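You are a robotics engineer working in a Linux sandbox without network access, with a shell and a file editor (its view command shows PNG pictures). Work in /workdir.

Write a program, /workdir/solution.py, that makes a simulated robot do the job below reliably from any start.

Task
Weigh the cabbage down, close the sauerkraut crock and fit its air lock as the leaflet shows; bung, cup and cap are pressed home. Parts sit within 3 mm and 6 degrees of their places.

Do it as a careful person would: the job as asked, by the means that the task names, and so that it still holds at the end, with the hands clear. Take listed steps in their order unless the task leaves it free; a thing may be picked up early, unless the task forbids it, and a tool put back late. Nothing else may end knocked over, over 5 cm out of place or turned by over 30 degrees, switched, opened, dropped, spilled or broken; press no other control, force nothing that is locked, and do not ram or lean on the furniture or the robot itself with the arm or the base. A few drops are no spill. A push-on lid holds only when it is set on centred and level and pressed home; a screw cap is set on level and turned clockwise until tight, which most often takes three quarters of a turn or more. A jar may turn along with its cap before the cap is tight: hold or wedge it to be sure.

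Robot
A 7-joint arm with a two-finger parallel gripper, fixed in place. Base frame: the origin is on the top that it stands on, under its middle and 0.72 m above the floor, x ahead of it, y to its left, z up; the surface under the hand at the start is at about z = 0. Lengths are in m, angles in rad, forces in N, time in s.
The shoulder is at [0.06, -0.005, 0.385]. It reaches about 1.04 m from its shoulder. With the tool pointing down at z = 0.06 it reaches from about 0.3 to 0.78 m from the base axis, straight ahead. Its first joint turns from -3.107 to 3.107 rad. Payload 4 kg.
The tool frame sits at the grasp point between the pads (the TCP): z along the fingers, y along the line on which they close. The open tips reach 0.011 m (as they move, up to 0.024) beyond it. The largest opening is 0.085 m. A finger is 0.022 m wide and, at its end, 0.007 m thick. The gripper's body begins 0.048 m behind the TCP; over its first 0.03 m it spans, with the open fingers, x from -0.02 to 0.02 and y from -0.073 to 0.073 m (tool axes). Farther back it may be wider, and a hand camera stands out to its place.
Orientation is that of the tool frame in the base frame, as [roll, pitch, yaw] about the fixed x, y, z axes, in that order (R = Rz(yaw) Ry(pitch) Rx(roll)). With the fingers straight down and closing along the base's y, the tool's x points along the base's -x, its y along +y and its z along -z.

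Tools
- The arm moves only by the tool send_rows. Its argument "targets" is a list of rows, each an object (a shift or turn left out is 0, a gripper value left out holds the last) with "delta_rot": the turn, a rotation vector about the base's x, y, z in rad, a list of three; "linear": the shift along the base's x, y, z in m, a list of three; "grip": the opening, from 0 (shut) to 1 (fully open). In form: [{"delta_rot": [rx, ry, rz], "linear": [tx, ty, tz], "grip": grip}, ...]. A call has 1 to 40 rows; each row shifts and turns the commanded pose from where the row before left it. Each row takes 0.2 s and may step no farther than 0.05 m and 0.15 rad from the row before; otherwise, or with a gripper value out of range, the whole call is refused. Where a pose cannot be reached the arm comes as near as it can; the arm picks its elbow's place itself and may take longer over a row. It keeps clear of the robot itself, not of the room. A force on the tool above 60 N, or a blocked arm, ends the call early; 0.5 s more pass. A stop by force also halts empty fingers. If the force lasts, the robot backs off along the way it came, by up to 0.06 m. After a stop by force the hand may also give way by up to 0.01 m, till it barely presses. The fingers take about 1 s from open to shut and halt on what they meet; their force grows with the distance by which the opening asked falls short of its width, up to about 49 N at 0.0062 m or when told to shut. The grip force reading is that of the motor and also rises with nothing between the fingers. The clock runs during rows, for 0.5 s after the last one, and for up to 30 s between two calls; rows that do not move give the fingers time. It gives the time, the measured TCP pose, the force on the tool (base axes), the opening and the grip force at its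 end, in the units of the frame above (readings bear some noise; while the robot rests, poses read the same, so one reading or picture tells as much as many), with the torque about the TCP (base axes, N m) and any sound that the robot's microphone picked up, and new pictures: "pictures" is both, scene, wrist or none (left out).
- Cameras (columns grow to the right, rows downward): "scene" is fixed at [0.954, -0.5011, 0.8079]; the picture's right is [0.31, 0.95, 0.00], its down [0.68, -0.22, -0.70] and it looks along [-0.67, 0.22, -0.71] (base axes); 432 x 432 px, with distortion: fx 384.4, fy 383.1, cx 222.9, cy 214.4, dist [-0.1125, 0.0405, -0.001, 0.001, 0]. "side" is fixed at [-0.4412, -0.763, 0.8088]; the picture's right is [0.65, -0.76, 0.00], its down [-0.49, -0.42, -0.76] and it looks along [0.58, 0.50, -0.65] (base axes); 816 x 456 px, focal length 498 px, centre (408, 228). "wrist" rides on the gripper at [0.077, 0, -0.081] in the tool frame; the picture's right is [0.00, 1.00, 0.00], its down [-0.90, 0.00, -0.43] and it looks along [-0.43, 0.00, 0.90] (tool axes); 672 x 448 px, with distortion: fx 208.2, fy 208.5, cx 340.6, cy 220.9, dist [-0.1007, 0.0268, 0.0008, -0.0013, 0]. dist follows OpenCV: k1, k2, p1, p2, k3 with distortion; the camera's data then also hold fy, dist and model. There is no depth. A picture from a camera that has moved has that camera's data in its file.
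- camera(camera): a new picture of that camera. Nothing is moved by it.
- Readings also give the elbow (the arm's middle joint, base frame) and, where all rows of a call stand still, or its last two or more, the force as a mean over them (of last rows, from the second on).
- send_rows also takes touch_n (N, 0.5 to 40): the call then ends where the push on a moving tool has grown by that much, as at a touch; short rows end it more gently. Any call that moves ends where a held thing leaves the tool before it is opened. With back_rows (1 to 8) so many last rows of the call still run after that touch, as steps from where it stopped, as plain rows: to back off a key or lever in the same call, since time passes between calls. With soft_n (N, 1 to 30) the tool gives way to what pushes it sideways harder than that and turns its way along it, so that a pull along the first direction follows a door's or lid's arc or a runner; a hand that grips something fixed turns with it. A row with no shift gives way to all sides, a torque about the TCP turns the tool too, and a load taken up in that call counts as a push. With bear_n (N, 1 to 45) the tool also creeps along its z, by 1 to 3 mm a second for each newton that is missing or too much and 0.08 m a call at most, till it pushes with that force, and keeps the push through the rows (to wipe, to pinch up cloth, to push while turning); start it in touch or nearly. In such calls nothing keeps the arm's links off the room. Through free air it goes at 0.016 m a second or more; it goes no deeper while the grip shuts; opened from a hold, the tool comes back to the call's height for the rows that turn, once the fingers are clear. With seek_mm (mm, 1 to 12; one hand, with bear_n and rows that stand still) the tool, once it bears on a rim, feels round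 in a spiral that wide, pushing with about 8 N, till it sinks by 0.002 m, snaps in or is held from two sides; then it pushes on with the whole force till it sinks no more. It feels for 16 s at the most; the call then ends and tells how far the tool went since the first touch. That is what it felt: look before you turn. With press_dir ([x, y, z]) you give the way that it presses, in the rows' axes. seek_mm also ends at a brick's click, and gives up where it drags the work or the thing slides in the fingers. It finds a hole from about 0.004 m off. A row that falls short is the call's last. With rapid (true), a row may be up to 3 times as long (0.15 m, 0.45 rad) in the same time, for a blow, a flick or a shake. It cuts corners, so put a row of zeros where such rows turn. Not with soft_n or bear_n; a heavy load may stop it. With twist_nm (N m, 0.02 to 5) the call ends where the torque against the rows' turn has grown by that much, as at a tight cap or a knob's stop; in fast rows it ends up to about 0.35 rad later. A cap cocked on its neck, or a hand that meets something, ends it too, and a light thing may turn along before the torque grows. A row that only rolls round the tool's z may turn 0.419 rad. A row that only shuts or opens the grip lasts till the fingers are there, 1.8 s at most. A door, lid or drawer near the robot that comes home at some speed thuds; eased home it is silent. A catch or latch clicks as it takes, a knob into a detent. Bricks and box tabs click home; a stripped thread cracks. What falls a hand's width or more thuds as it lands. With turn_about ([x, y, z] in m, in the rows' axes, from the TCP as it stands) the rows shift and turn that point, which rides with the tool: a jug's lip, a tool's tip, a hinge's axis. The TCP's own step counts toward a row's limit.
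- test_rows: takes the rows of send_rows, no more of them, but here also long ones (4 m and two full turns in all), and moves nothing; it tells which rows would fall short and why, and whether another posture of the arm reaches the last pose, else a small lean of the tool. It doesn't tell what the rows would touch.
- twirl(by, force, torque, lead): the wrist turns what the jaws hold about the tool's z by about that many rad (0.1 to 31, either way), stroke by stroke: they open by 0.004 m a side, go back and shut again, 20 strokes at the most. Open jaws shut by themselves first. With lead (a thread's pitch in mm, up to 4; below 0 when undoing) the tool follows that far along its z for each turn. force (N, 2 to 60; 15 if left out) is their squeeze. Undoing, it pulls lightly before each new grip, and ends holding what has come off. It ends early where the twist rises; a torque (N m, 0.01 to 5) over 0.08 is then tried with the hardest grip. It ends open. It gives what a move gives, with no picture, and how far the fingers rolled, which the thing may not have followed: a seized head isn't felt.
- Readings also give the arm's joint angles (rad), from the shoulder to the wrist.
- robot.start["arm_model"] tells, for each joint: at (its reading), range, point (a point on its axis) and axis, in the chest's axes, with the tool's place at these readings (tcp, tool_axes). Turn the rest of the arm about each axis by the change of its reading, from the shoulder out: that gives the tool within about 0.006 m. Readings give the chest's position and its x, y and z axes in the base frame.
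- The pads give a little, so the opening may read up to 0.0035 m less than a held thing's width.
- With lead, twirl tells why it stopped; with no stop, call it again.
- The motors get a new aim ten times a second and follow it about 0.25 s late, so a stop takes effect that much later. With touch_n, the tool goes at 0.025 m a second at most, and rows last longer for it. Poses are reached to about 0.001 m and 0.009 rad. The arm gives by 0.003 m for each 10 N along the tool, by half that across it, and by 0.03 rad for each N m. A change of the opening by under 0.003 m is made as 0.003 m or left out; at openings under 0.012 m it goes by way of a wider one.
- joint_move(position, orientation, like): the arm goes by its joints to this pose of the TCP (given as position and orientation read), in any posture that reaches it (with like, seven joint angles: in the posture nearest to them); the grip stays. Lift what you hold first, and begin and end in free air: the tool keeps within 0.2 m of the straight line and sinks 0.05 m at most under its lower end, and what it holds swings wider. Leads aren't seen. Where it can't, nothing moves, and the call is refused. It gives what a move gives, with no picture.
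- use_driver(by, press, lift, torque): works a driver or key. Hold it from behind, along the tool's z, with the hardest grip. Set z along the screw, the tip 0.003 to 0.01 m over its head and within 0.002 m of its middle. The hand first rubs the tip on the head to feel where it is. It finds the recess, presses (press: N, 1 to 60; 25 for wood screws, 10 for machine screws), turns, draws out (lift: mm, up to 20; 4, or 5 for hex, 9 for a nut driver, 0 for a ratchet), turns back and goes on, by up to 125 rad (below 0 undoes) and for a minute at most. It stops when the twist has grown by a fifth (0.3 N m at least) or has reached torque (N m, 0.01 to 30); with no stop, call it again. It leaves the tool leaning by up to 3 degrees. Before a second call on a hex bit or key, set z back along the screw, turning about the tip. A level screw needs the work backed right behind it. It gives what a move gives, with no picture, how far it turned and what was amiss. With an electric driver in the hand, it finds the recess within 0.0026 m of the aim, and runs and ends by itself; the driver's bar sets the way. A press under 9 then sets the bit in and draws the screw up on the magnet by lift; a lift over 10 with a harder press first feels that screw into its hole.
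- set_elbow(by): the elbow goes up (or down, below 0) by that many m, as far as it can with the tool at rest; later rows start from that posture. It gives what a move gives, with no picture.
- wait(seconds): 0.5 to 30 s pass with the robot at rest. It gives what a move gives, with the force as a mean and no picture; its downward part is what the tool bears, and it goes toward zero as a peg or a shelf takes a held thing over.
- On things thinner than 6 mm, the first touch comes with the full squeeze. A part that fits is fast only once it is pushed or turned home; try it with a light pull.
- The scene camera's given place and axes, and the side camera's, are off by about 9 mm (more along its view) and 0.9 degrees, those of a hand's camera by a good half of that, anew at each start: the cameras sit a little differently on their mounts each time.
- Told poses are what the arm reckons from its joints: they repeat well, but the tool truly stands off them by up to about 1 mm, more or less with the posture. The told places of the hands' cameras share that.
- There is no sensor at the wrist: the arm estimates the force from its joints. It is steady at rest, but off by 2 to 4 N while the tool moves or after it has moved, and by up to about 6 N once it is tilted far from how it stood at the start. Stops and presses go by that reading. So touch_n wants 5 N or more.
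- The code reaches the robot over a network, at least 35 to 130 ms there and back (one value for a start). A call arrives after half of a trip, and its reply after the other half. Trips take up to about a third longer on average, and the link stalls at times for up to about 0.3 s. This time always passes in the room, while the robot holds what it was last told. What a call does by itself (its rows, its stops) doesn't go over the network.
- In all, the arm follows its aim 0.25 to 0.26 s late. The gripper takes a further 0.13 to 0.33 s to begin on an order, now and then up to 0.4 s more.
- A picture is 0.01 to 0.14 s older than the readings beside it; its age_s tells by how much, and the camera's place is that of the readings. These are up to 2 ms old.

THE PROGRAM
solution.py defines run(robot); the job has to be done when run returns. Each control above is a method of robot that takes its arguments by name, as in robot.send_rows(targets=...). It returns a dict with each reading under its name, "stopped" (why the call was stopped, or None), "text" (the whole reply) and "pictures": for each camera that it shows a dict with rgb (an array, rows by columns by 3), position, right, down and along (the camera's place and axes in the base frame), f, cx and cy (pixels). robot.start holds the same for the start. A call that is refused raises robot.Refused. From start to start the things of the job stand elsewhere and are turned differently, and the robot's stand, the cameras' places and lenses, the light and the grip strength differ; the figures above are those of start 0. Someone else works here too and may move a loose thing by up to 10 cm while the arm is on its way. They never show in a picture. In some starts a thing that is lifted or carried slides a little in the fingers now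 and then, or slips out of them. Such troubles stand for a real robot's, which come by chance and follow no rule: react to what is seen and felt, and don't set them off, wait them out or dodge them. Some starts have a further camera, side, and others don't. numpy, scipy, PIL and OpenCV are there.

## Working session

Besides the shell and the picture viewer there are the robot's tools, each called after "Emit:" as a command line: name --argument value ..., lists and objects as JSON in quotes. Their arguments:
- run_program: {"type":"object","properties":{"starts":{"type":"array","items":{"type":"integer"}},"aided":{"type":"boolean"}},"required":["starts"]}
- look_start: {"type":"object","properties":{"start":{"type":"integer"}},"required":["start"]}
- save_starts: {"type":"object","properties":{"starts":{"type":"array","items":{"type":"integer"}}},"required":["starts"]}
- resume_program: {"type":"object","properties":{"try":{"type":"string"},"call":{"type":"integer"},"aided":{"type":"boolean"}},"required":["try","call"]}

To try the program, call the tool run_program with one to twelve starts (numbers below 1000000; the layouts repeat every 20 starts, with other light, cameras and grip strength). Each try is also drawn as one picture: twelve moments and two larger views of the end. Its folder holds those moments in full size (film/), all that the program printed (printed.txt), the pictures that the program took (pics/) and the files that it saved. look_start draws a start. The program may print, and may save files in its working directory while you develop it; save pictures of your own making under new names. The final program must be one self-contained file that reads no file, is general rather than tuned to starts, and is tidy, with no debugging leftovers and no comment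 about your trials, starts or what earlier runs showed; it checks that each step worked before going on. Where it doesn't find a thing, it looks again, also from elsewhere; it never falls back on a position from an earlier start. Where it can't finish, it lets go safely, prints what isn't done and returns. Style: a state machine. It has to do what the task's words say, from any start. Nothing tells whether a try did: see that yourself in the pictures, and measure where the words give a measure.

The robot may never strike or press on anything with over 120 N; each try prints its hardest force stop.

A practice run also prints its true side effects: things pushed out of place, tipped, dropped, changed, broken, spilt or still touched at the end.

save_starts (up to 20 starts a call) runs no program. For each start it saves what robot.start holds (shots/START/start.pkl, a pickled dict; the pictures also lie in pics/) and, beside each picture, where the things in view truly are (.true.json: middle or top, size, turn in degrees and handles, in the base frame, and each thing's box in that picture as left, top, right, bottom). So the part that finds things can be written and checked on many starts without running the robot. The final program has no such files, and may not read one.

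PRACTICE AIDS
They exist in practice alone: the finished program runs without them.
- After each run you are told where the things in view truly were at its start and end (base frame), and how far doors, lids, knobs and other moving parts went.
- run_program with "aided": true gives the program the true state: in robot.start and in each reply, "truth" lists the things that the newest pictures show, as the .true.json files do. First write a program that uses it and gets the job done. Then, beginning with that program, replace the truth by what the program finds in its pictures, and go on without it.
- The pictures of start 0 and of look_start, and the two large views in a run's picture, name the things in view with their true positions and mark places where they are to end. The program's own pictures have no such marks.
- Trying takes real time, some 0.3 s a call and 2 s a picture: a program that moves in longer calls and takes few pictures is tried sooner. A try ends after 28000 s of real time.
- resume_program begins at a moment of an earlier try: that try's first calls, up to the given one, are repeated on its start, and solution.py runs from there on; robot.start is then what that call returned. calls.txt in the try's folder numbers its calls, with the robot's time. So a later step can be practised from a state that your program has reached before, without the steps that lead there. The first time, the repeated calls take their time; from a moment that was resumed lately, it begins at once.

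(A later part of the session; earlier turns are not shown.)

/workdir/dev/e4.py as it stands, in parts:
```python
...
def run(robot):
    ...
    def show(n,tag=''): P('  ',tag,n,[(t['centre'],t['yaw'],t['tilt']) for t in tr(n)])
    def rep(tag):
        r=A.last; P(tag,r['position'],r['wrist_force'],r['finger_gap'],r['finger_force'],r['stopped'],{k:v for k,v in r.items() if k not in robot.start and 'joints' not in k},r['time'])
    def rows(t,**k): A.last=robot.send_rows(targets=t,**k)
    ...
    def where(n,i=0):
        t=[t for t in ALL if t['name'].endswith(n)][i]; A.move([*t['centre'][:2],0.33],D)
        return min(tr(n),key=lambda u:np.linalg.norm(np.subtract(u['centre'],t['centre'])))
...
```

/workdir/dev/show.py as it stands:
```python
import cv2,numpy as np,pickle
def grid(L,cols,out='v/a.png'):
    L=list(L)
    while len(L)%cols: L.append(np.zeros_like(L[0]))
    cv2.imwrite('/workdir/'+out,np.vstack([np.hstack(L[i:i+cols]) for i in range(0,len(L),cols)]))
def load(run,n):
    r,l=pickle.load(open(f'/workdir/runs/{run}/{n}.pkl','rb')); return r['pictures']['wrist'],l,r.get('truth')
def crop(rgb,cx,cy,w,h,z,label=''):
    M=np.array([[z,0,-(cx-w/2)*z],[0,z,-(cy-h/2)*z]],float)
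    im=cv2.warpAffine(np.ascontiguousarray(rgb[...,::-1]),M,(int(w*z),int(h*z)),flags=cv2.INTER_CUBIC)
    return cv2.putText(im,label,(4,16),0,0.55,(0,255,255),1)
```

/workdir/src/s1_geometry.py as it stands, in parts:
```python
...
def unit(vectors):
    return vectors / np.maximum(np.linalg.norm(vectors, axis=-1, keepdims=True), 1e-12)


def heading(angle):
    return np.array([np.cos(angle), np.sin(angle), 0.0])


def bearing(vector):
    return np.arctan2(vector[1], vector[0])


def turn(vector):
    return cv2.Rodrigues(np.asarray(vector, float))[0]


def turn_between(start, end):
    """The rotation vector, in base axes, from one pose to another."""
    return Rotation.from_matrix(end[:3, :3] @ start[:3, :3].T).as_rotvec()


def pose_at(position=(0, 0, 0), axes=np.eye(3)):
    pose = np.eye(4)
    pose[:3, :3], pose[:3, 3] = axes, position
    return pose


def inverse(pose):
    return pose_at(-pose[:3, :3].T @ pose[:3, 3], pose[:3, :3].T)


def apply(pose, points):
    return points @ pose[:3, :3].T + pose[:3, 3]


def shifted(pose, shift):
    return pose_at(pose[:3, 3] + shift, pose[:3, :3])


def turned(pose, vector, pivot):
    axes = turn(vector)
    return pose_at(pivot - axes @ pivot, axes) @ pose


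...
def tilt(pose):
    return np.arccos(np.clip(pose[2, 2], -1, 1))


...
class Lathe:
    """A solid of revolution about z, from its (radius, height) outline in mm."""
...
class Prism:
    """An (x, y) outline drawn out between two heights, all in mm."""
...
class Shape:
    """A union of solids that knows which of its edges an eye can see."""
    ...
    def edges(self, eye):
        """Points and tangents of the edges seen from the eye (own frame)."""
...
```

```bash
cd /workdir/src; cat > s2_parts.py <<'E'
# --------------------------------------------------------------------------
# The things of the job. Own frames: origin under the axis, z up; sizes in mm.
# --------------------------------------------------------------------------

@dataclass(frozen=True)
class Looks:
    """How a thing stands out. Colours are logarithms: (brightness, red/green, green/blue)."""
    contrast: tuple     # the direction in which its colour differs from its surroundings
    level: float        # the height at which it is compared
    inner: float        # a radius that lies on the thing
    outer: float        # a radius that lies beside it
    least: tuple        # bounds of its colour
    most: tuple
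    support: float      # the share of its edges that must be seen


@dataclass(frozen=True)
class Handling:
    """How a part is held and where it goes."""
    pinch: tuple        # the point that is taken between the pads
    depth: float        # how far the finger tips reach past that point
    width: float        # the part's width there
    squeeze: float      # how far the opening asked falls short of that width
    leans: tuple        # angles of the fingers to the part's axis that allow fitting it, degrees
    seat: float         # its foot's height over the foot of the crock, or of the lid if it goes on that
    entry: float        # how far it slides down into its seat
    pressed: bool = False


@dataclass(frozen=True, eq=False)
class Kind:
    name: str
    shape: Shape
    looks: Looks = None
    handling: Handling = None
    round: bool = True
    lying: float = None     # its tilt when it lies on its side, degrees


def crock_shape():
    body = Lathe([(0, 0), (64, 0), (72, 50), (73.5, 110), (75.5, 155), (71.6, 155),
                  (71.6, 150), (60.5, 150), (60.5, 98), (0, 98)])
    loop = np.array([(72, -24), (88, -22), (95.5, -14), (95.5, 14), (88, 22), (72, 24),
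                     (72, 16), (84, 14.5), (87.5, 11), (87.5, -11), (84, -14.5), (72, -16)])
    return Shape([body, Prism(loop, 123, 127), Prism(-loop, 123, 127)], 6)


def pads_shape():
    layers = [sorted((side * inner, side * outer)) for side in (-1, 1)
              for inner, outer in ((42.5, 44.3), (44.3, 49.3))]
    return Shape([box(-11, 11, *layer, -26.5, 7.3) for layer in layers], 2)


SLIGHT_LEANS = (0, -8, 8, -16, 16)

PADS = Kind("open finger pads", pads_shape(), round=False)
BOARD = Kind("board", Shape([box(-430, 430, -165, 165, 0, 12)], 20), round=False)
STAND = Kind(
    "wooden stand", Shape([Lathe([(5, 0), (15, 0), (15, 21), (5, 21)])], 2.5),
    Looks((0, 1, 1), 18, 9, 25, (4.3, 0.1, 0.18), (5.7, 0.5, 0.7), 0.35))
CROCK = Kind(
    "crock", crock_shape(),
    Looks((1, 0, 1), 152, 64, 80, (4.7, -0.1, -0.05), (5.7, 0.25, 0.5), 0.3), round=False)
DISC = Kind(
    "pressing disc", Shape([Lathe([(0, 0), (57.5, 0), (57.5, 8), (11, 8), (11, 46), (0, 46)])], 4),
    Looks((1, 1, 1), 8, 48, 67, (4.4, 0.05, 0.1), (5.6, 0.5, 0.65), 0.4),
    Handling((0, 0, 34), 13, 22, 22, SLIGHT_LEANS, 98, 57))
WEIGHT = Kind(
    "half weight",
    Shape([Prism(arc(56.5, 1.5, 36) + arc(13.7, 1.5, 10)[::-1], 0, 20), box(-19.5, 19.5, 28.3, 39.7, 20, 37.6)], 4),
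    Looks((-0.3, -1, -1), 20, 17, 58, (3.3, -0.2, -0.2), (5.4, 0.2, 0.28), 0.4),
    Handling((0, 34, 33), 9, 12, 12, SLIGHT_LEANS, 106, 49), round=False)
GASKET = Kind(
    "gasket", Shape([Lathe([(61, 0), (69.4, 0), (69.4, 10), (61, 10)])], 6),
    Looks((0, 1, 0), 7, 65, 80, (4.0, 0.2, -0.1), (5.6, 1.1, 0.4), 0.4),
    Handling((0, 65.2, 6.5), 4.8, 8, 8, (0,), 150, 5))
LID = Kind(
    "lid",
    Shape([Lathe([(54, 0), (58, 0), (58, 9), (74, 9), (74, 14), (19.4, 20), (19.4, 48),
                  (11.8, 48), (11.8, 9), (54, 9)])], 4),
    Looks((-0.5, 1, 0), 14, 63, 85, (3.7, 0.15, -0.05), (5.2, 0.7, 0.45), 0.35),
    Handling((0, 0, 39), 13, 39, 39, SLIGHT_LEANS, 151, 9))
BUNG = Kind(
    "bung", Shape([Lathe([(4.2, 0), (10.2, 0), (10.6, 14), (16, 14), (15.8, 26), (4.4, 26)])], 2),
    Looks((1, -0.5, -1), 20, 9, 26, (4.7, -0.15, -0.15), (5.7, 0.15, 0.18), 0.45),
    Handling((0, 0, 21), 5, 32, 5, SLIGHT_LEANS, 34, 14, pressed=True), lying=67)
CUP = Kind(
    "air lock cup",
    Shape([Lathe([(0, 0), (3.5, 0), (4, 20), (17, 20), (17, 50.3), (19.7, 50.3), (19.7, 52.8), (17, 52.8),
                  (17, 61), (15.6, 61), (15.6, 23), (4, 23), (4, 64), (0, 64)])], 2.5),
    Looks((1, 0, 0.5), 20, 9, 38, (4.6, -0.15, -0.05), (5.7, 0.2, 0.55), 0.3),
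    Handling((0, 0, 36), 11, 34, 6, (-90,), 40, 20, pressed=True), lying=86)
BELL = Kind(
    "air lock bell", Shape([Lathe([(0, 34), (11, 34), (11, 0), (12.9, 0), (12.7, 36), (0, 36)])], 2),
    Looks((0, -0.5, -0.5), 22, 5, 28, (3.8, -1.2, -0.7), (5.7, -0.12, -0.03), 0.45),
    Handling((0, 0, 27), 5, 26, 4, SLIGHT_LEANS, 70, 34), lying=90)
CAP = Kind(
    "air lock cap", Shape([Lathe([(0, 18), (18.3, 18), (18.3, 0), (20.4, 0), (19.6, 20), (0, 20)])], 2.5),
    Looks((0, 0.4, 0), 14, 8, 32, (3.6, 0.6, -0.3), (5.5, 2.0, 0.3), 0.45),
    Handling((0, 0, 13), 8, 41, 5, SLIGHT_LEANS, 93, 13, pressed=True), lying=90)

LEAFLET_ORDER = (DISC, WEIGHT, WEIGHT, GASKET, LID, BUNG, CUP, BELL, CAP)
AIR_LOCK = (BUNG, CUP, BELL, CAP)
BOARD_TOP = BOARD.shape.height


@dataclass(eq=False)
class Thing:
    kind: Kind
    pose: np.ndarray
    support: float = 0.0    # the share of its expected edges that the pictures show
    evidence: float = 0.0   # edge length seen less edge length missed, in pixels

    @property
    def middle(self):
        return apply(self.pose, self.kind.shape.middle)

    def hides(self, points, eye):
        back = inverse(self.pose)
        return self.kind.shape.hides(apply(back, points), apply(back, eye))


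# --------------------------------------------------------------------------
# The hand's own shape (tool frame)
# --------------------------------------------------------------------------

FULL_GAP = 0.085


def tip_reach(gap):
    """How far the finger tips reach past the TCP; they swing on links as they close."""
    return np.sqrt(0.05715 ** 2 - (gap / 2 - 0.006) ** 2) - 0.0334


def finger_blocks(gap):
    """The corners of convex blocks that enclose the fingers, their links and the palm."""
    tip, half = tip_reach(gap), gap / 2
    profiles = [
        (0.011, [(half, tip), (half + 0.0075, tip), (half + 0.013, tip - 0.013),
                 (half + 0.013, tip - 0.04), (half, tip - 0.04)]),
        (0.02, [(half, tip - 0.038), (half + 0.013, tip - 0.038), (half + 0.033, tip - 0.045),
                (0.074, -0.062), (0.005, -0.062)]),
        (0.0375, [(0, -0.06), (0.04, -0.06), (0.04, -0.07), (0, -0.07)])]
    return [np.array([(x, side * y, z) for x in (-width, width) for y, z in profile])
            for width, profile in profiles for side in (-1, 1)]


E
cat > s3_vision.py <<'E'
# --------------------------------------------------------------------------
# Vision: the shapes' edges are fitted to the edges in the wrist camera's pictures
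# --------------------------------------------------------------------------

# How far a fit may move a thing: shifts along x, y, z and turns about them.
FIXED = np.full(6, 1e-7)
LEVEL = np.array([0.02, 0.02, 0.02, 1e-7, 1e-7, 0.3])
FREE = np.array([0.02, 0.02, 0.02, 0.3, 0.3, 0.3])


class Mount:
    """How the wrist camera truly sits, relative to its told pose."""

    def __init__(self):
        self.error = np.eye(4)


def sample(image, pixels, method=cv2.INTER_LINEAR):
    return cv2.remap(image, np.clip(pixels, -9, 9999).astype(np.float32), None, method)


def grid(*axes):
    return np.stack(np.meshgrid(*axes, indexing="ij"), axis=-1)


def around(span, step):
    count = round(span / step)
    return np.arange(-count, count + 1) * step


class View:
    """One picture of the wrist camera."""

    def __init__(self, picture, tool, gap, mount):
        self.picture, self.tool, self.mount = picture, tool, mount
        axes = np.column_stack([picture["right"], picture["down"], picture["along"]])
        self.told = pose_at(picture["position"], Rotation.from_matrix(axes).as_matrix())
        rgb = cv2.GaussianBlur(np.asarray(picture["rgb"], np.float32), (0, 0), 0.7)
        logs = np.log(rgb + 10)
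        self.colour = np.dstack([logs.mean(2), logs[..., 0] - logs[..., 1], logs[..., 1] - logs[..., 2]])
        lab = cv2.cvtColor(rgb / 255, cv2.COLOR_RGB2Lab)
        self.slopes = gx, gy = cv2.Scharr(lab, -1, 1, 0) / 32, cv2.Scharr(lab, -1, 0, 1) / 32
        xx, yy, xy = (gx * gx).sum(2), (gy * gy).sum(2), (gx * gy).sum(2)
        self.faintest = max(0.9, 1.7 * float(np.sqrt(np.median(xx + yy))))
        self.grain = np.dstack([xx - yy, 2 * xy]) / (xx + yy + 2 * self.faintest ** 2)[..., None]
        self.blurred = {}
        hand = np.zeros(rgb.shape[:2], np.uint8)
        for block in finger_blocks(gap):
            cv2.fillConvexPoly(hand, cv2.convexHull(self.project(apply(tool, block)).astype(np.int32)), 1)
        hand[np.flatnonzero(hand[:, round(picture["cx"])]).max():] = 1
        self.open = 1 - cv2.dilate(hand, np.ones((5, 5), np.uint8))

    @property
    def camera(self):
        return self.told @ self.mount.error

    @property
    def eye(self):
        return self.camera[:3, 3]

    def project(self, points):
        picture = self.picture
        local = apply(inverse(self.camera).astype(points.dtype), points)
        depth = np.maximum(local[..., 2], 0.005)
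        x, y = local[..., 0] / depth, local[..., 1] / depth
        k1, k2, p1, p2, k3 = map(float, picture.get("dist", np.zeros(5)))
        r2 = x * x + y * y
        gain = 1 + r2 * (k1 + r2 * (k2 + r2 * k3)) + 2 * (p1 * y + p2 * x)
        return np.stack([picture["f"] * (x * gain + p2 * r2) + picture["cx"],
                         picture.get("fy", picture["f"]) * (y * gain + p1 * r2) + picture["cy"]], axis=-1)

    def shows(self, points, screens=()):
        """Which points lie in the picture and behind neither the hand nor the screening things."""
        seen = sample(self.open, self.project(points)[None], cv2.INTER_NEAREST)[0] > 0
        for screen in screens:
            seen[seen] = ~screen.hides(points[seen], self.eye)
        return seen

    def expected_edges(self, thing, screens):
        """A thing's visible edge points, with their pixels, picture normals and pixel lengths."""
        shape = thing.kind.shape
        pose = self.tool @ thing.pose if thing.kind is PADS else thing.pose
        points, tangents = shape.edges(apply(inverse(pose), self.eye))
        points, tangents = apply(pose, points), tangents @ pose[:3, :3].T
        if thing.kind is not PADS and len(points):
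            seen = self.shows(points, screens)
            points, tangents = points[seen], tangents[seen]
        pixels = self.project(points)
        along = self.project(points + tangents * shape.step / 2) - self.project(points - tangents * shape.step / 2)
        return points, pixels, unit(along)[:, ::-1] * (1, -1), np.linalg.norm(along, axis=1)

    def nearest_edges(self, pixels, normals, reach):
        """The distance along each normal to the likeliest edge; infinite where there is none."""
        offsets = around(reach + 0.5, 0.5)
        places = pixels[:, None] + normals[:, None] * offsets[:, None]
        gx, gy = (sample(slope, places, cv2.INTER_CUBIC) for slope in self.slopes)
        nx, ny = normals.T[..., None, None]
        across = np.linalg.norm(gx * nx + gy * ny, axis=-1)
        along = np.linalg.norm(gx * ny - gy * nx, axis=-1)[:, 1:-1]
        before, here, after = across[:, :-2], across[:, 1:-1], across[:, 2:]
        peaks = (here > before) & (here >= after) & (here > self.faintest) & (here > 1.6 * along)
        merit = peaks * here / (here + 5) * np.exp(-(1.3 * offsets[1:-1] / reach) ** 2)
        exact = offsets[1:-1] + 0.25 * (before - after) / np.minimum(before - 2 * here + after, -1e-6)
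        return np.where(peaks.any(1), exact[np.arange(len(pixels)), merit.argmax(1)], np.inf)

    def agreement(self, thing, shifts, step, screens):
        """For each shift of a thing, how well the picture's edges run along its own."""
        points, _, normals, lengths = self.expected_edges(thing, screens)
        if not len(points):
            return np.zeros(len(shifts))
        blur = max(1, round(0.4 * step * np.median(lengths) / thing.kind.shape.step))
        if blur not in self.blurred:
            self.blurred[blur] = (cv2.GaussianBlur(self.grain, (0, 0), 0.8 * blur)
                                  - 0.6 * cv2.GaussianBlur(self.grain, (0, 0), 3 + 2 * blur))
        grain = sample(self.blurred[blur], self.project((points + shifts[:, None]).astype(np.float32)))
        nx, ny = normals.T
        wanted = np.column_stack([nx * nx - ny * ny, 2 * nx * ny]) * lengths[:, None]
        return grain.reshape(len(shifts), -1) @ wanted.ravel() / np.sqrt(lengths.sum())

    def constraints(self, thing, reach, screens):
        """Weighted equations 'pull . (shift of point) = miss' for the thing's edge points."""
        points, pixels, normals, _ = self.expected_edges(thing, screens)
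        misses = self.nearest_edges(pixels, normals, reach) if len(points) else np.zeros(0)
        found = np.isfinite(misses)
        points, pixels, normals, misses = points[found], pixels[found], normals[found], misses[found]
        pulls = ((self.project(points + 1e-5 * np.eye(3)[:, None]) - pixels) * normals).sum(-1).T / 1e-5
        weights = 1 / np.sqrt(1 + (4 * misses / reach) ** 2) / reach
        return points, pulls * weights[:, None], misses * weights


def scan(thing, views, shifts, step, screens=()):
    """The best of the shifts for a thing, as (score, shifted thing)."""
    scores = sum(view.agreement(thing, shifts, step, screens) for view in views)
    return scores.max(), Thing(thing.kind, shifted(thing.pose, shifts[scores.argmax()]))


def adjust(things, freedoms, views, reaches, screens=(), axes=np.eye(3), mount_freedom=FIXED):
    """Moves the things, and the camera on its mount, until their edges match the pictures."""
    scales = np.concatenate([*freedoms, mount_freedom])
    moved = np.zeros(len(scales))
    for reach in reaches:
        normal, right = np.eye(len(scales)), -moved
        for (index, thing), view in itertools.product(enumerate(things), views):
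            others = [screen for screen in screens if screen is not thing]
            points, pulls, misses = view.constraints(thing, reach, others)
            rows = np.zeros((len(points), len(things) + 1, 2, 3))
            rows[:, index] = np.stack([pulls, np.cross(points - thing.middle, pulls)], axis=1) @ axes
            rows[:, -1] = -np.stack([pulls, np.cross(points - view.eye, pulls)], axis=1) @ view.camera[:3, :3]
            rows = rows.reshape(len(points), len(scales)) * scales
            normal, right = normal + rows.T @ rows, right + rows.T @ misses
        step = np.linalg.solve(normal, right)
        moved = moved + step
        *steps, (shift, spin) = (step * scales).reshape(-1, 2, 3)
        views[0].mount.error = views[0].mount.error @ pose_at(shift, turn(spin))
        for thing, (shift, spin) in zip(things, steps):
            thing.pose = shifted(turned(thing.pose, axes @ spin, thing.middle), axes @ shift)


def rate(thing, views, screens=()):
    """Notes in the thing how well the pictures bear it out."""
    seen = expected = 0.0
    for view in views:
        _, pixels, normals, lengths = view.expected_edges(thing, screens)
        if len(pixels):
            apart = pixels[:, None] - pixels
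            across = np.abs((apart * normals[:, None]).sum(-1))
            along = np.abs((apart[..., ::-1] * (1, -1) * normals[:, None]).sum(-1))
            lengths = lengths / ((across < 1.5) & (along <= lengths[:, None] / 2)).sum(1)
            seen += lengths @ np.exp(-(view.nearest_edges(pixels, normals, 2) / 1.1) ** 4)
            expected += lengths.sum()
    thing.support = seen / (expected + 20)
    thing.evidence = seen - 0.5 * (expected - seen)
    return thing


def fit(thing, views, freedom, screens=(), reaches=(5, 4, 3, 2, 2), axes=np.eye(3)):
    fitted = Thing(thing.kind, thing.pose)
    adjust([fitted], [freedom], views, reaches, screens, axes)
    return rate(fitted, views, screens)


def levelled(thing):
    """The thing set exactly upright, or exactly upside down if that is nearer."""
    axis = thing.pose[:3, 2]
    sine = np.cross(axis, Z * np.sign(axis[2]))
    return Thing(thing.kind, turned(thing.pose, unit(sine) * np.arcsin(np.linalg.norm(sine)), thing.middle))


def has_its_colour(thing, views, screens=()):
    looks = thing.kind.looks
    centre = thing.middle + (looks.level * MM - thing.kind.shape.middle[2]) * thing.pose[:3, 2]
    ring = np.array([heading(angle) for angle in np.arange(0, 360, 15) * DEG]) * looks.inner * MM
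    ring = centre + (ring if thing.kind.lying else ring @ thing.pose[:3, :3].T)
    votes = []
    for view in views:
        points = ring[view.shows(ring, screens)]
        if len(points) > 4:
            colour = np.median(sample(view.colour, view.project(points)[None])[0], axis=0)
            votes.append(np.all((colour > looks.least) & (colour < looks.most)))
    return sum(votes) >= max(1, len(votes) / 2)


def spots(kind, views, low, high, floor, count):
    """Places between two corners where a patch of the kind's size and colour stands out."""
    looks, cell = kind.looks, 3 * MM
    rim = round(looks.outer * MM / cell) + 1
    xs, ys = (np.arange(low[i] - rim * cell, high[i] + rim * cell, cell) for i in (0, 1))
    places = grid(xs, ys, [floor + looks.level * MM])[:, :, 0]
    inside = places[rim:-rim, rim:-rim]

    def ring(image, radius):
        steps = [rim + np.round(heading(angle)[:2] * radius * MM / cell).astype(int)
                 for angle in np.arange(0, 360, 22.5) * DEG]
        return np.array([image[i:i + inside.shape[0], j:j + inside.shape[1]] for i, j in steps])

    total, weights = 0.0, 0.05
    for view in views:
        pixels = view.project(places)
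        shade = cv2.GaussianBlur(sample(view.colour, pixels) @ np.float32(looks.contrast), (0, 0), 0.8)
        shown = sample(view.open, pixels, cv2.INTER_NEAREST)
        shown = ring(shown, looks.inner) * ring(shown, looks.outer) * unit(view.eye - inside)[..., 2] ** 4
        total = total + shown * np.tanh((ring(shade, looks.inner) - ring(shade, looks.outer)) / 0.25)
        weights = weights + shown
    contrasts = total / weights
    score = cv2.GaussianBlur(contrasts.mean(0) - 0.7 * contrasts.std(0), (0, 0), 1)
    peaks = (score == ndimage.maximum_filter(score, 13)) & (score > 0.03)
    return inside[peaks][np.argsort(-score[peaks])[:count]] * (1, 1, 0) + floor * Z


def attitudes(kind, askew):
    """The orientations from which the search for a thing sets out."""
    spins = [np.eye(3)] if kind.round else [turn(Z * angle * DEG) for angle in range(0, 360, 10)]
    if kind.lying:
        tilts = [(0, 0), (180, 0), *itertools.product([kind.lying], range(0, 360, 15)),
                 *itertools.product([30, 150], range(0, 360, 45))]
    else:
        tilts = [(0, 0), *itertools.product([10, 22] if askew else [], range(0, 360, 45))]
    return [turn(heading(towards * DEG) * angle * DEG) @ spin for angle, towards in tilts for spin in spins]


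def recognise(kind, spot, views, screens, askew):
    """The pose near a spot in which a thing of the kind explains the pictures best."""
    views = sorted(views, key=lambda view: -unit(view.eye - spot)[2])[:3]
    step, span = (3 * MM, 12 * MM) if kind.lying else (4 * MM, 16 * MM)
    heights = around(12 * MM, 6 * MM) - 3 * MM if kind.lying or askew else [0]
    shifts = grid(around(span, step), around(span, step), heights).reshape(-1, 3)
    guesses = []
    for axes in attitudes(kind, askew):
        lowest = (kind.shape.points @ axes[2]).min()
        origin = spot - (axes @ kind.shape.middle) * (1, 1, 0) - lowest * Z
        guesses.append(scan(Thing(kind, pose_at(origin, axes)), views[:2], shifts, step, screens))
    guesses = [guess for _, guess in sorted(guesses, key=lambda pair: -pair[0])[:4]]
    freedom = FREE if kind.lying or askew else LEVEL
    best = max((fit(guess, views, freedom, screens) for guess in guesses), key=lambda thing: thing.evidence)
    if kind.lying:
        other_way = Thing(kind, turned(best.pose, best.pose[:3, 0] * np.pi, best.middle))
        best = max((fit(guess, views, FREE, screens) for guess in (best, other_way)),
                   key=lambda thing: thing.evidence)
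    return best


def detect(kind, views, low, high, known=(), floor=BOARD_TOP, askew=False, tries=4):
    """The things of a kind between two corners, the likeliest first, leaving out known things."""
    screens = [thing for thing in known if thing.kind is CROCK]
    found = []

    def taken(place):
        return any(np.linalg.norm(place - thing.middle) < 0.02
                   for thing in [*known, *found] if thing.kind not in (GASKET, BOARD, CROCK))

    places = [spot for spot in spots(kind, views, low, high, floor, tries + 3) if not taken(spot + 0.015 * Z)]
    for spot in places[:tries]:
        thing = recognise(kind, spot, views, screens, askew)
        if thing.support > kind.looks.support and has_its_colour(thing, views, screens) and not taken(thing.middle):
            found.append(thing)
    return sorted(found, key=lambda thing: -thing.support)


def find_board(views, crock):
    step = 8 * MM
    shifts = grid(around(0.12, step), around(0.16, step), [0]).reshape(-1, 3)
    guesses = [scan(Thing(BOARD, pose_at(crock.middle * (1, 1, 0), turn(Z * angle))), views, shifts, step)
               for angle in around(9 * DEG, 1.5 * DEG)]
    return fit(max(guesses, key=lambda pair: pair[0])[1], views, LEVEL * (1, 1, 0, 1, 1, 1), [crock])


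def calibrate_on_pads(views):
    """Finds the camera's place on the hand from where the open finger pads appear."""
    step = 1.5 * MM
    shifts = grid(*[around(12 * MM, step)] * 3).reshape(-1, 3)
    pads = Thing(PADS, np.eye(4))
    scores = sum(view.agreement(pads, shifts @ view.camera[:3, :3].T, step, ()) for view in views)
    views[0].mount.error = views[0].mount.error @ pose_at(-shifts[scores.argmax()])
    adjust([pads], [FIXED], views, (3, 2, 2), mount_freedom=FREE * (1, 1, 1, 0, 0, 0.03))


def calibrate_on_things(things, views, screens):
    """Refines the camera's place and aim, and the things' poses, over views from several sides."""
    adjust([Thing(PADS, np.eye(4)), *things], [FIXED] + [LEVEL] * len(things), views, (4, 3, 3, 2, 2, 2),
           screens, mount_freedom=np.repeat([5 * MM, 1 * DEG], 3))


E
cd ../dev; cat > core.py <<'E'
import glob,os,sys,time,pickle
for _f in sorted(glob.glob('/workdir/src/s[1-9]*.py')): exec(compile(open(_f).read(),_f,'exec'))
import show
np.set_printoptions(suppress=True,linewidth=200,precision=2)
def draw(v,things,size=400,screens=(),span=None,label=''):
    E=[v.expected_edges(t,screens) for t in things]; uv=v.project(apply(things[0].pose,things[0].kind.shape.points)) if things[0].kind is not PADS else E[0][1]
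    c=(uv.max(0)+uv.min(0))/2; w=span or min(672,(uv.max(0)-uv.min(0)).max()*1.3); z=size/w
    im=cv2.resize(show.crop(v.picture['rgb'],*c,w,w,z,label),(size,size))
    for P,uv,n,l in E:
        if len(P):
            for q,e in zip((uv-c+w/2)*z,v.nearest_edges(uv,n,2)): cv2.circle(im,tuple(np.round(q*8).astype(int).tolist()),8,(0,255,0) if abs(e)<1 else (255,0,255),-1,cv2.LINE_AA,3)
    return im
E
cat > t1.py <<'E'
from core import *
def mk(run,n,m):
    p,l,t=show.load(run,n); v=View(p,pose_at(l['position'],Rotation.from_euler('xyz',l['orientation']).as_matrix()),l['finger_gap'],m); v.truth=t; return v
def err(th,views):
    T=[t for v in views for t in v.truth if t['name'].split()[-1]==th.kind.name.split()[-1]]
    if not T: return str(th.middle*1e3)
    t=min(T,key=lambda t:np.linalg.norm(t['centre']-th.middle)); return f"{((th.middle-t['centre'])*1e3).round(1)} T{tilt(th.pose)/DEG:.0f}/{t['tilt']} s{th.support:.2f}"
for s in sys.argv[1:]:
    run=f'004_start{s}';m=Mount();t0=time.time(); S=[mk(run,f'survey{i}',m) for i in range(4)]
    calibrate_on_pads(S); print(s,'pads',m.error[:3,3]*1e3,'ref',np.load(f'../runs/{run}/he2.npy'))
    lo,hi=(-0.33,-0.53),(0.73,-0.1)
    c=detect(CROCK,S,lo,hi,tries=2)[0]; known=[c]; print(err(c,S),time.time()-t0)
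    for k in (LID,DISC,GASKET): known+=detect(k,S,lo,hi,known,tries=2)[:1]
    C=[mk(run,f'crock{i}',m) for i in range(4)]
    calibrate_on_things(known,S+C,[c]); print('cal',m.error[:3,3]*1e3,turn_between(np.eye(4),m.error)*1e3,err(c,S),bearing(c.pose[:3,0])/DEG,err(find_board(S,c),S),time.time()-t0)
    for k in (WEIGHT,CAP,BELL,STAND,BUNG,CUP):
        f=detect(k,S,lo,hi,known); known+=f[:1+(k is WEIGHT)]; print('  ',k.name,[err(t,S) for t in f],round(time.time()-t0))
    for th in known[1:]:
        n=th.kind.name.split()[-1]; F=sorted(glob.glob(f'../runs/{run}/{n}*_2.pkl'))
        if not F: continue
        f=min(F,key=lambda f:abs(float(os.path.basename(f)[6:-6])-th.middle[0]) if n=='weight' else 0); b=os.path.basename(f)[:-6]
        Vs=[mk(run,b+x,m) for x in (('_2','_3') if os.path.exists(f[:-5]+'3.pkl') else ('_0','_1'))]
        print('   close',n,[err(t,Vs) for t in detect(th.kind,Vs,th.middle-0.11,th.middle+0.11,[k for k in known if k is not th],tries=2)])
E
OMP_NUM_THREADS=1 python3 t1.py 22 25 > a.txt 2>&1 & OMP_NUM_THREADS=1 python3 t1.py 27 > b.txt 2>&1; wait; cat a.txt b.txt
```

```text
22 pads [ 1.83  5.72 -4.65] ref [-0.35  4.62 -3.71 -4.78 10.35 -2.96]
[ 2.  -0.2 -1. ] T0/0 s0.51 2.1271750926971436
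cal [ 0.1   4.99 -4.09] [-3.4   7.86 -2.91] [ 0.5  0.  -0.5] T0/0 s0.51 1.1513051532752319 [  0.3   0.9 -11. ] T0/0 s0.83 4.1157386302948
   half weight ['[ 0.2 -0.2 -1.2] T0/0 s0.82', '[-0.9 -0.6 -2. ] T0/0 s0.80'] 5
   air lock cap ['[ 0.5 -0.7 -1. ] T1/0 s0.83'] 7
   air lock bell ['[ 1.4 -0.4 -0.8] T86/88 s0.74'] 9
   wooden stand ['[ 495.66 -277.08   22.41]'] 9
   bung ['[ 1.  -0.  -1.1] T4/0 s0.77'] 11
   air lock cup [] 15
   close lid ['[-0.4 -0.1  0.4] T0/0 s0.86']
   close disc ['[-0.2 -0.7  0.6] T0/0 s0.81']
   close gasket ['[ 0.  -0.3  0.2] T0/0 s0.86']
   close weight ['[-0.3  1.5 -0.4] T0/0 s0.55']
   close weight ['[-7.1  3.9  0.6] T0/0 s0.46']
   close cap ['[-0.2 -0.3 -0.2] T2/0 s0.87']
   close bell ['[ 0.1 -0.7  0.5] T92/88 s0.83']
   close bung ['[-0.2  0.  -0.2] T2/0 s0.86']
25 pads [1.98 1.79 0.08] ref [ 3.37  1.97 -0.07  1.2  -6.21  0.95]
[-1.9  0.6 -0.9] T0/0 s0.57 2.5121853351593018
cal [2.82 1.9  0.06] [ 1.06 -5.44  0.34] [-0.6  0.1 -0.4] T0/0 s0.57 -0.30203060809385296 [ -1.1   1.2 -11. ] T0/0 s0.76 4.984219551086426
   half weight ['[ 0.4  0.6 -0.7] T0/0 s0.82'] 6
   air lock cap ['[-0.2  0.2 -0.5] T2/0 s0.87'] 8
   air lock bell ['[ 1.   0.4 -0.7] T2/0 s0.83'] 10
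   wooden stand [] 11
   bung ['[ 0.8  0.2 -0.8] T4/0 s0.72'] 13
   air lock cup ['[ 8.4 -1.6  3.9] T156/86 s0.30'] 17
   close disc ['[0.6 0.2 0.2] T0/0 s0.79']
   close gasket ['[ 0.3 -0.1 -0.4] T0/0 s0.78']
   close weight ['[ 0.6  0.2 -0.9] T0/0 s0.54']
   close cap ['[-0.9  0.6 -0.7] T1/0 s0.90']
   close bell ['[ 0.3 -0.3  0. ] T2/0 s0.68']
   close bung ['[-0.3  0.  -0.2] T1/0 s0.82']
   close cup ['[-0.6 -0.3 -0.3] T88/86 s0.57']
27 pads [3.29 3.03 3.29] ref [ 1.95  2.02  3.65 -6.81  2.72 -4.44]
[ 0.5  0.1 -0.8] T0/0 s0.35 2.6107547283172607
cal [2.19 1.95 4.05] [-5.82  1.86 -3.33] [-0.3  0.2 -0.6] T0/0 s0.35 -179.8289424008177 [ -1.8   0.8 -11. ] T0/0 s0.80 4.916945457458496
   half weight ['[-0.6  1.6 -0.3] T0/0 s0.76', '[1.2 1.3 1.7] T0/0 s0.71'] 6
   air lock cap ['[-1.6  0.6 -0.8] T3/0 s0.81'] 8
   air lock bell ['[-0.2  0.8  0.7] T2/0 s0.80'] 9
   wooden stand ['[ 496.6  -266.83   22.02]'] 9
   bung [] 11
   air lock cup ['[-1.5  0.  -1.8] T90/86 s0.50'] 16
   close lid ['[ 1.   1.3 -0. ] T0/0 s0.84']
   close disc ['[0.2 0.5 0.6] T0/0 s0.79']
   close gasket ['[-0.2  0.5 -0.5] T0/0 s0.77']
   close weight []
   close weight ['[ 0.7  0.5 -1.3] T0/0 s0.75']
   close cap ['[-0.9  1.2 -1.1] T2/0 s0.85']
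   close bell ['[-0.1  1.1 -0. ] T1/0 s0.69']
   close cup ['[-1.2  0.5 -0.1] T87/86 s0.56']
```

```bash
cd /workdir/dev; sed -n '1,7p' t1.py > t0.py; cat > t2.py <<'E'
from t0 import *
L=[]
for s in (22,24,25,27,31,37):
    run=f'004_start{s}';m=Mount(); S=[mk(run,f'survey{i}',m) for i in range(4)]; h=np.load(f'../runs/{run}/he2.npy');m.error=pose_at(h[:3]*MM,turn(h[3:]*MM))
    lo,hi=(-0.33,-0.53),(0.73,-0.1); T={tuple(t['centre']):t for v in S for t in v.truth}.values(); o=[]
    for k in (CROCK,LID,DISC,GASKET,WEIGHT,CAP,BELL,BUNG,CUP):
        sp=spots(k,S,lo,hi,BOARD_TOP,30)
        for t in T:
            if t['name'].split()[-1]==k.name.split()[-1]:
                d=np.linalg.norm((sp-t['centre'])[:,:2],axis=1); o.append(f"{k.name.split()[-1]} #{d.argmin()} {d.min()*1e3:.0f}")
                if k is WEIGHT and s in(22,27,25):
                    b=f"weight{t['centre'][0]}"; Vs=[mk(run,b+x,m) for x in('_0','_1','_2','_3')]
                    th=fit(Thing(k,pose_at([*t['centre'][:2],0.012],turn(Z*t['yaw']*DEG))@pose_at([0,-0.029,0])),Vs,LEVEL)
                    if th.support>0.4: L+=[draw(v,[th],450,label=f'{s} {th.support:.2f}') for v in Vs[2:]]
    print(s,', '.join(o))
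show.grid(L[:8],4)
E
python3 t2.py
```

```text
22 crock #0 4, lid #1 18, disc #0 1, gasket #0 1, weight #2 23, weight #0 2, cap #0 3, bell #0 11, bung #1 2, cup #0 8
24 crock #0 2, lid #4 19, disc #0 1, gasket #0 1, weight #1 7, weight #0 3, cap #0 6, bell #0 1, bung #0 1, cup #0 9
25 crock #0 1, lid #2 12, disc #0 1, gasket #0 1, weight #0 4, weight #4 8, cap #0 3, bell #0 3, bung #1 0, cup #0 8
27 crock #0 0, lid #1 21, disc #0 3, gasket #0 1, weight #2 15, weight #1 14, cap #0 3, bell #0 1, bung #1 3, cup #1 4
31 crock #0 2, lid #3 18, disc #0 2, gasket #0 1, weight #0 3, weight #2 9, cap #0 3, bell #0 8, bung #1 4, cup #1 4
37 crock #0 1, lid #2 17, disc #0 1, gasket #0 2, weight #0 8, weight #1 2, cap #0 3, bell #0 0, bung #1 10, cup #1 8
```

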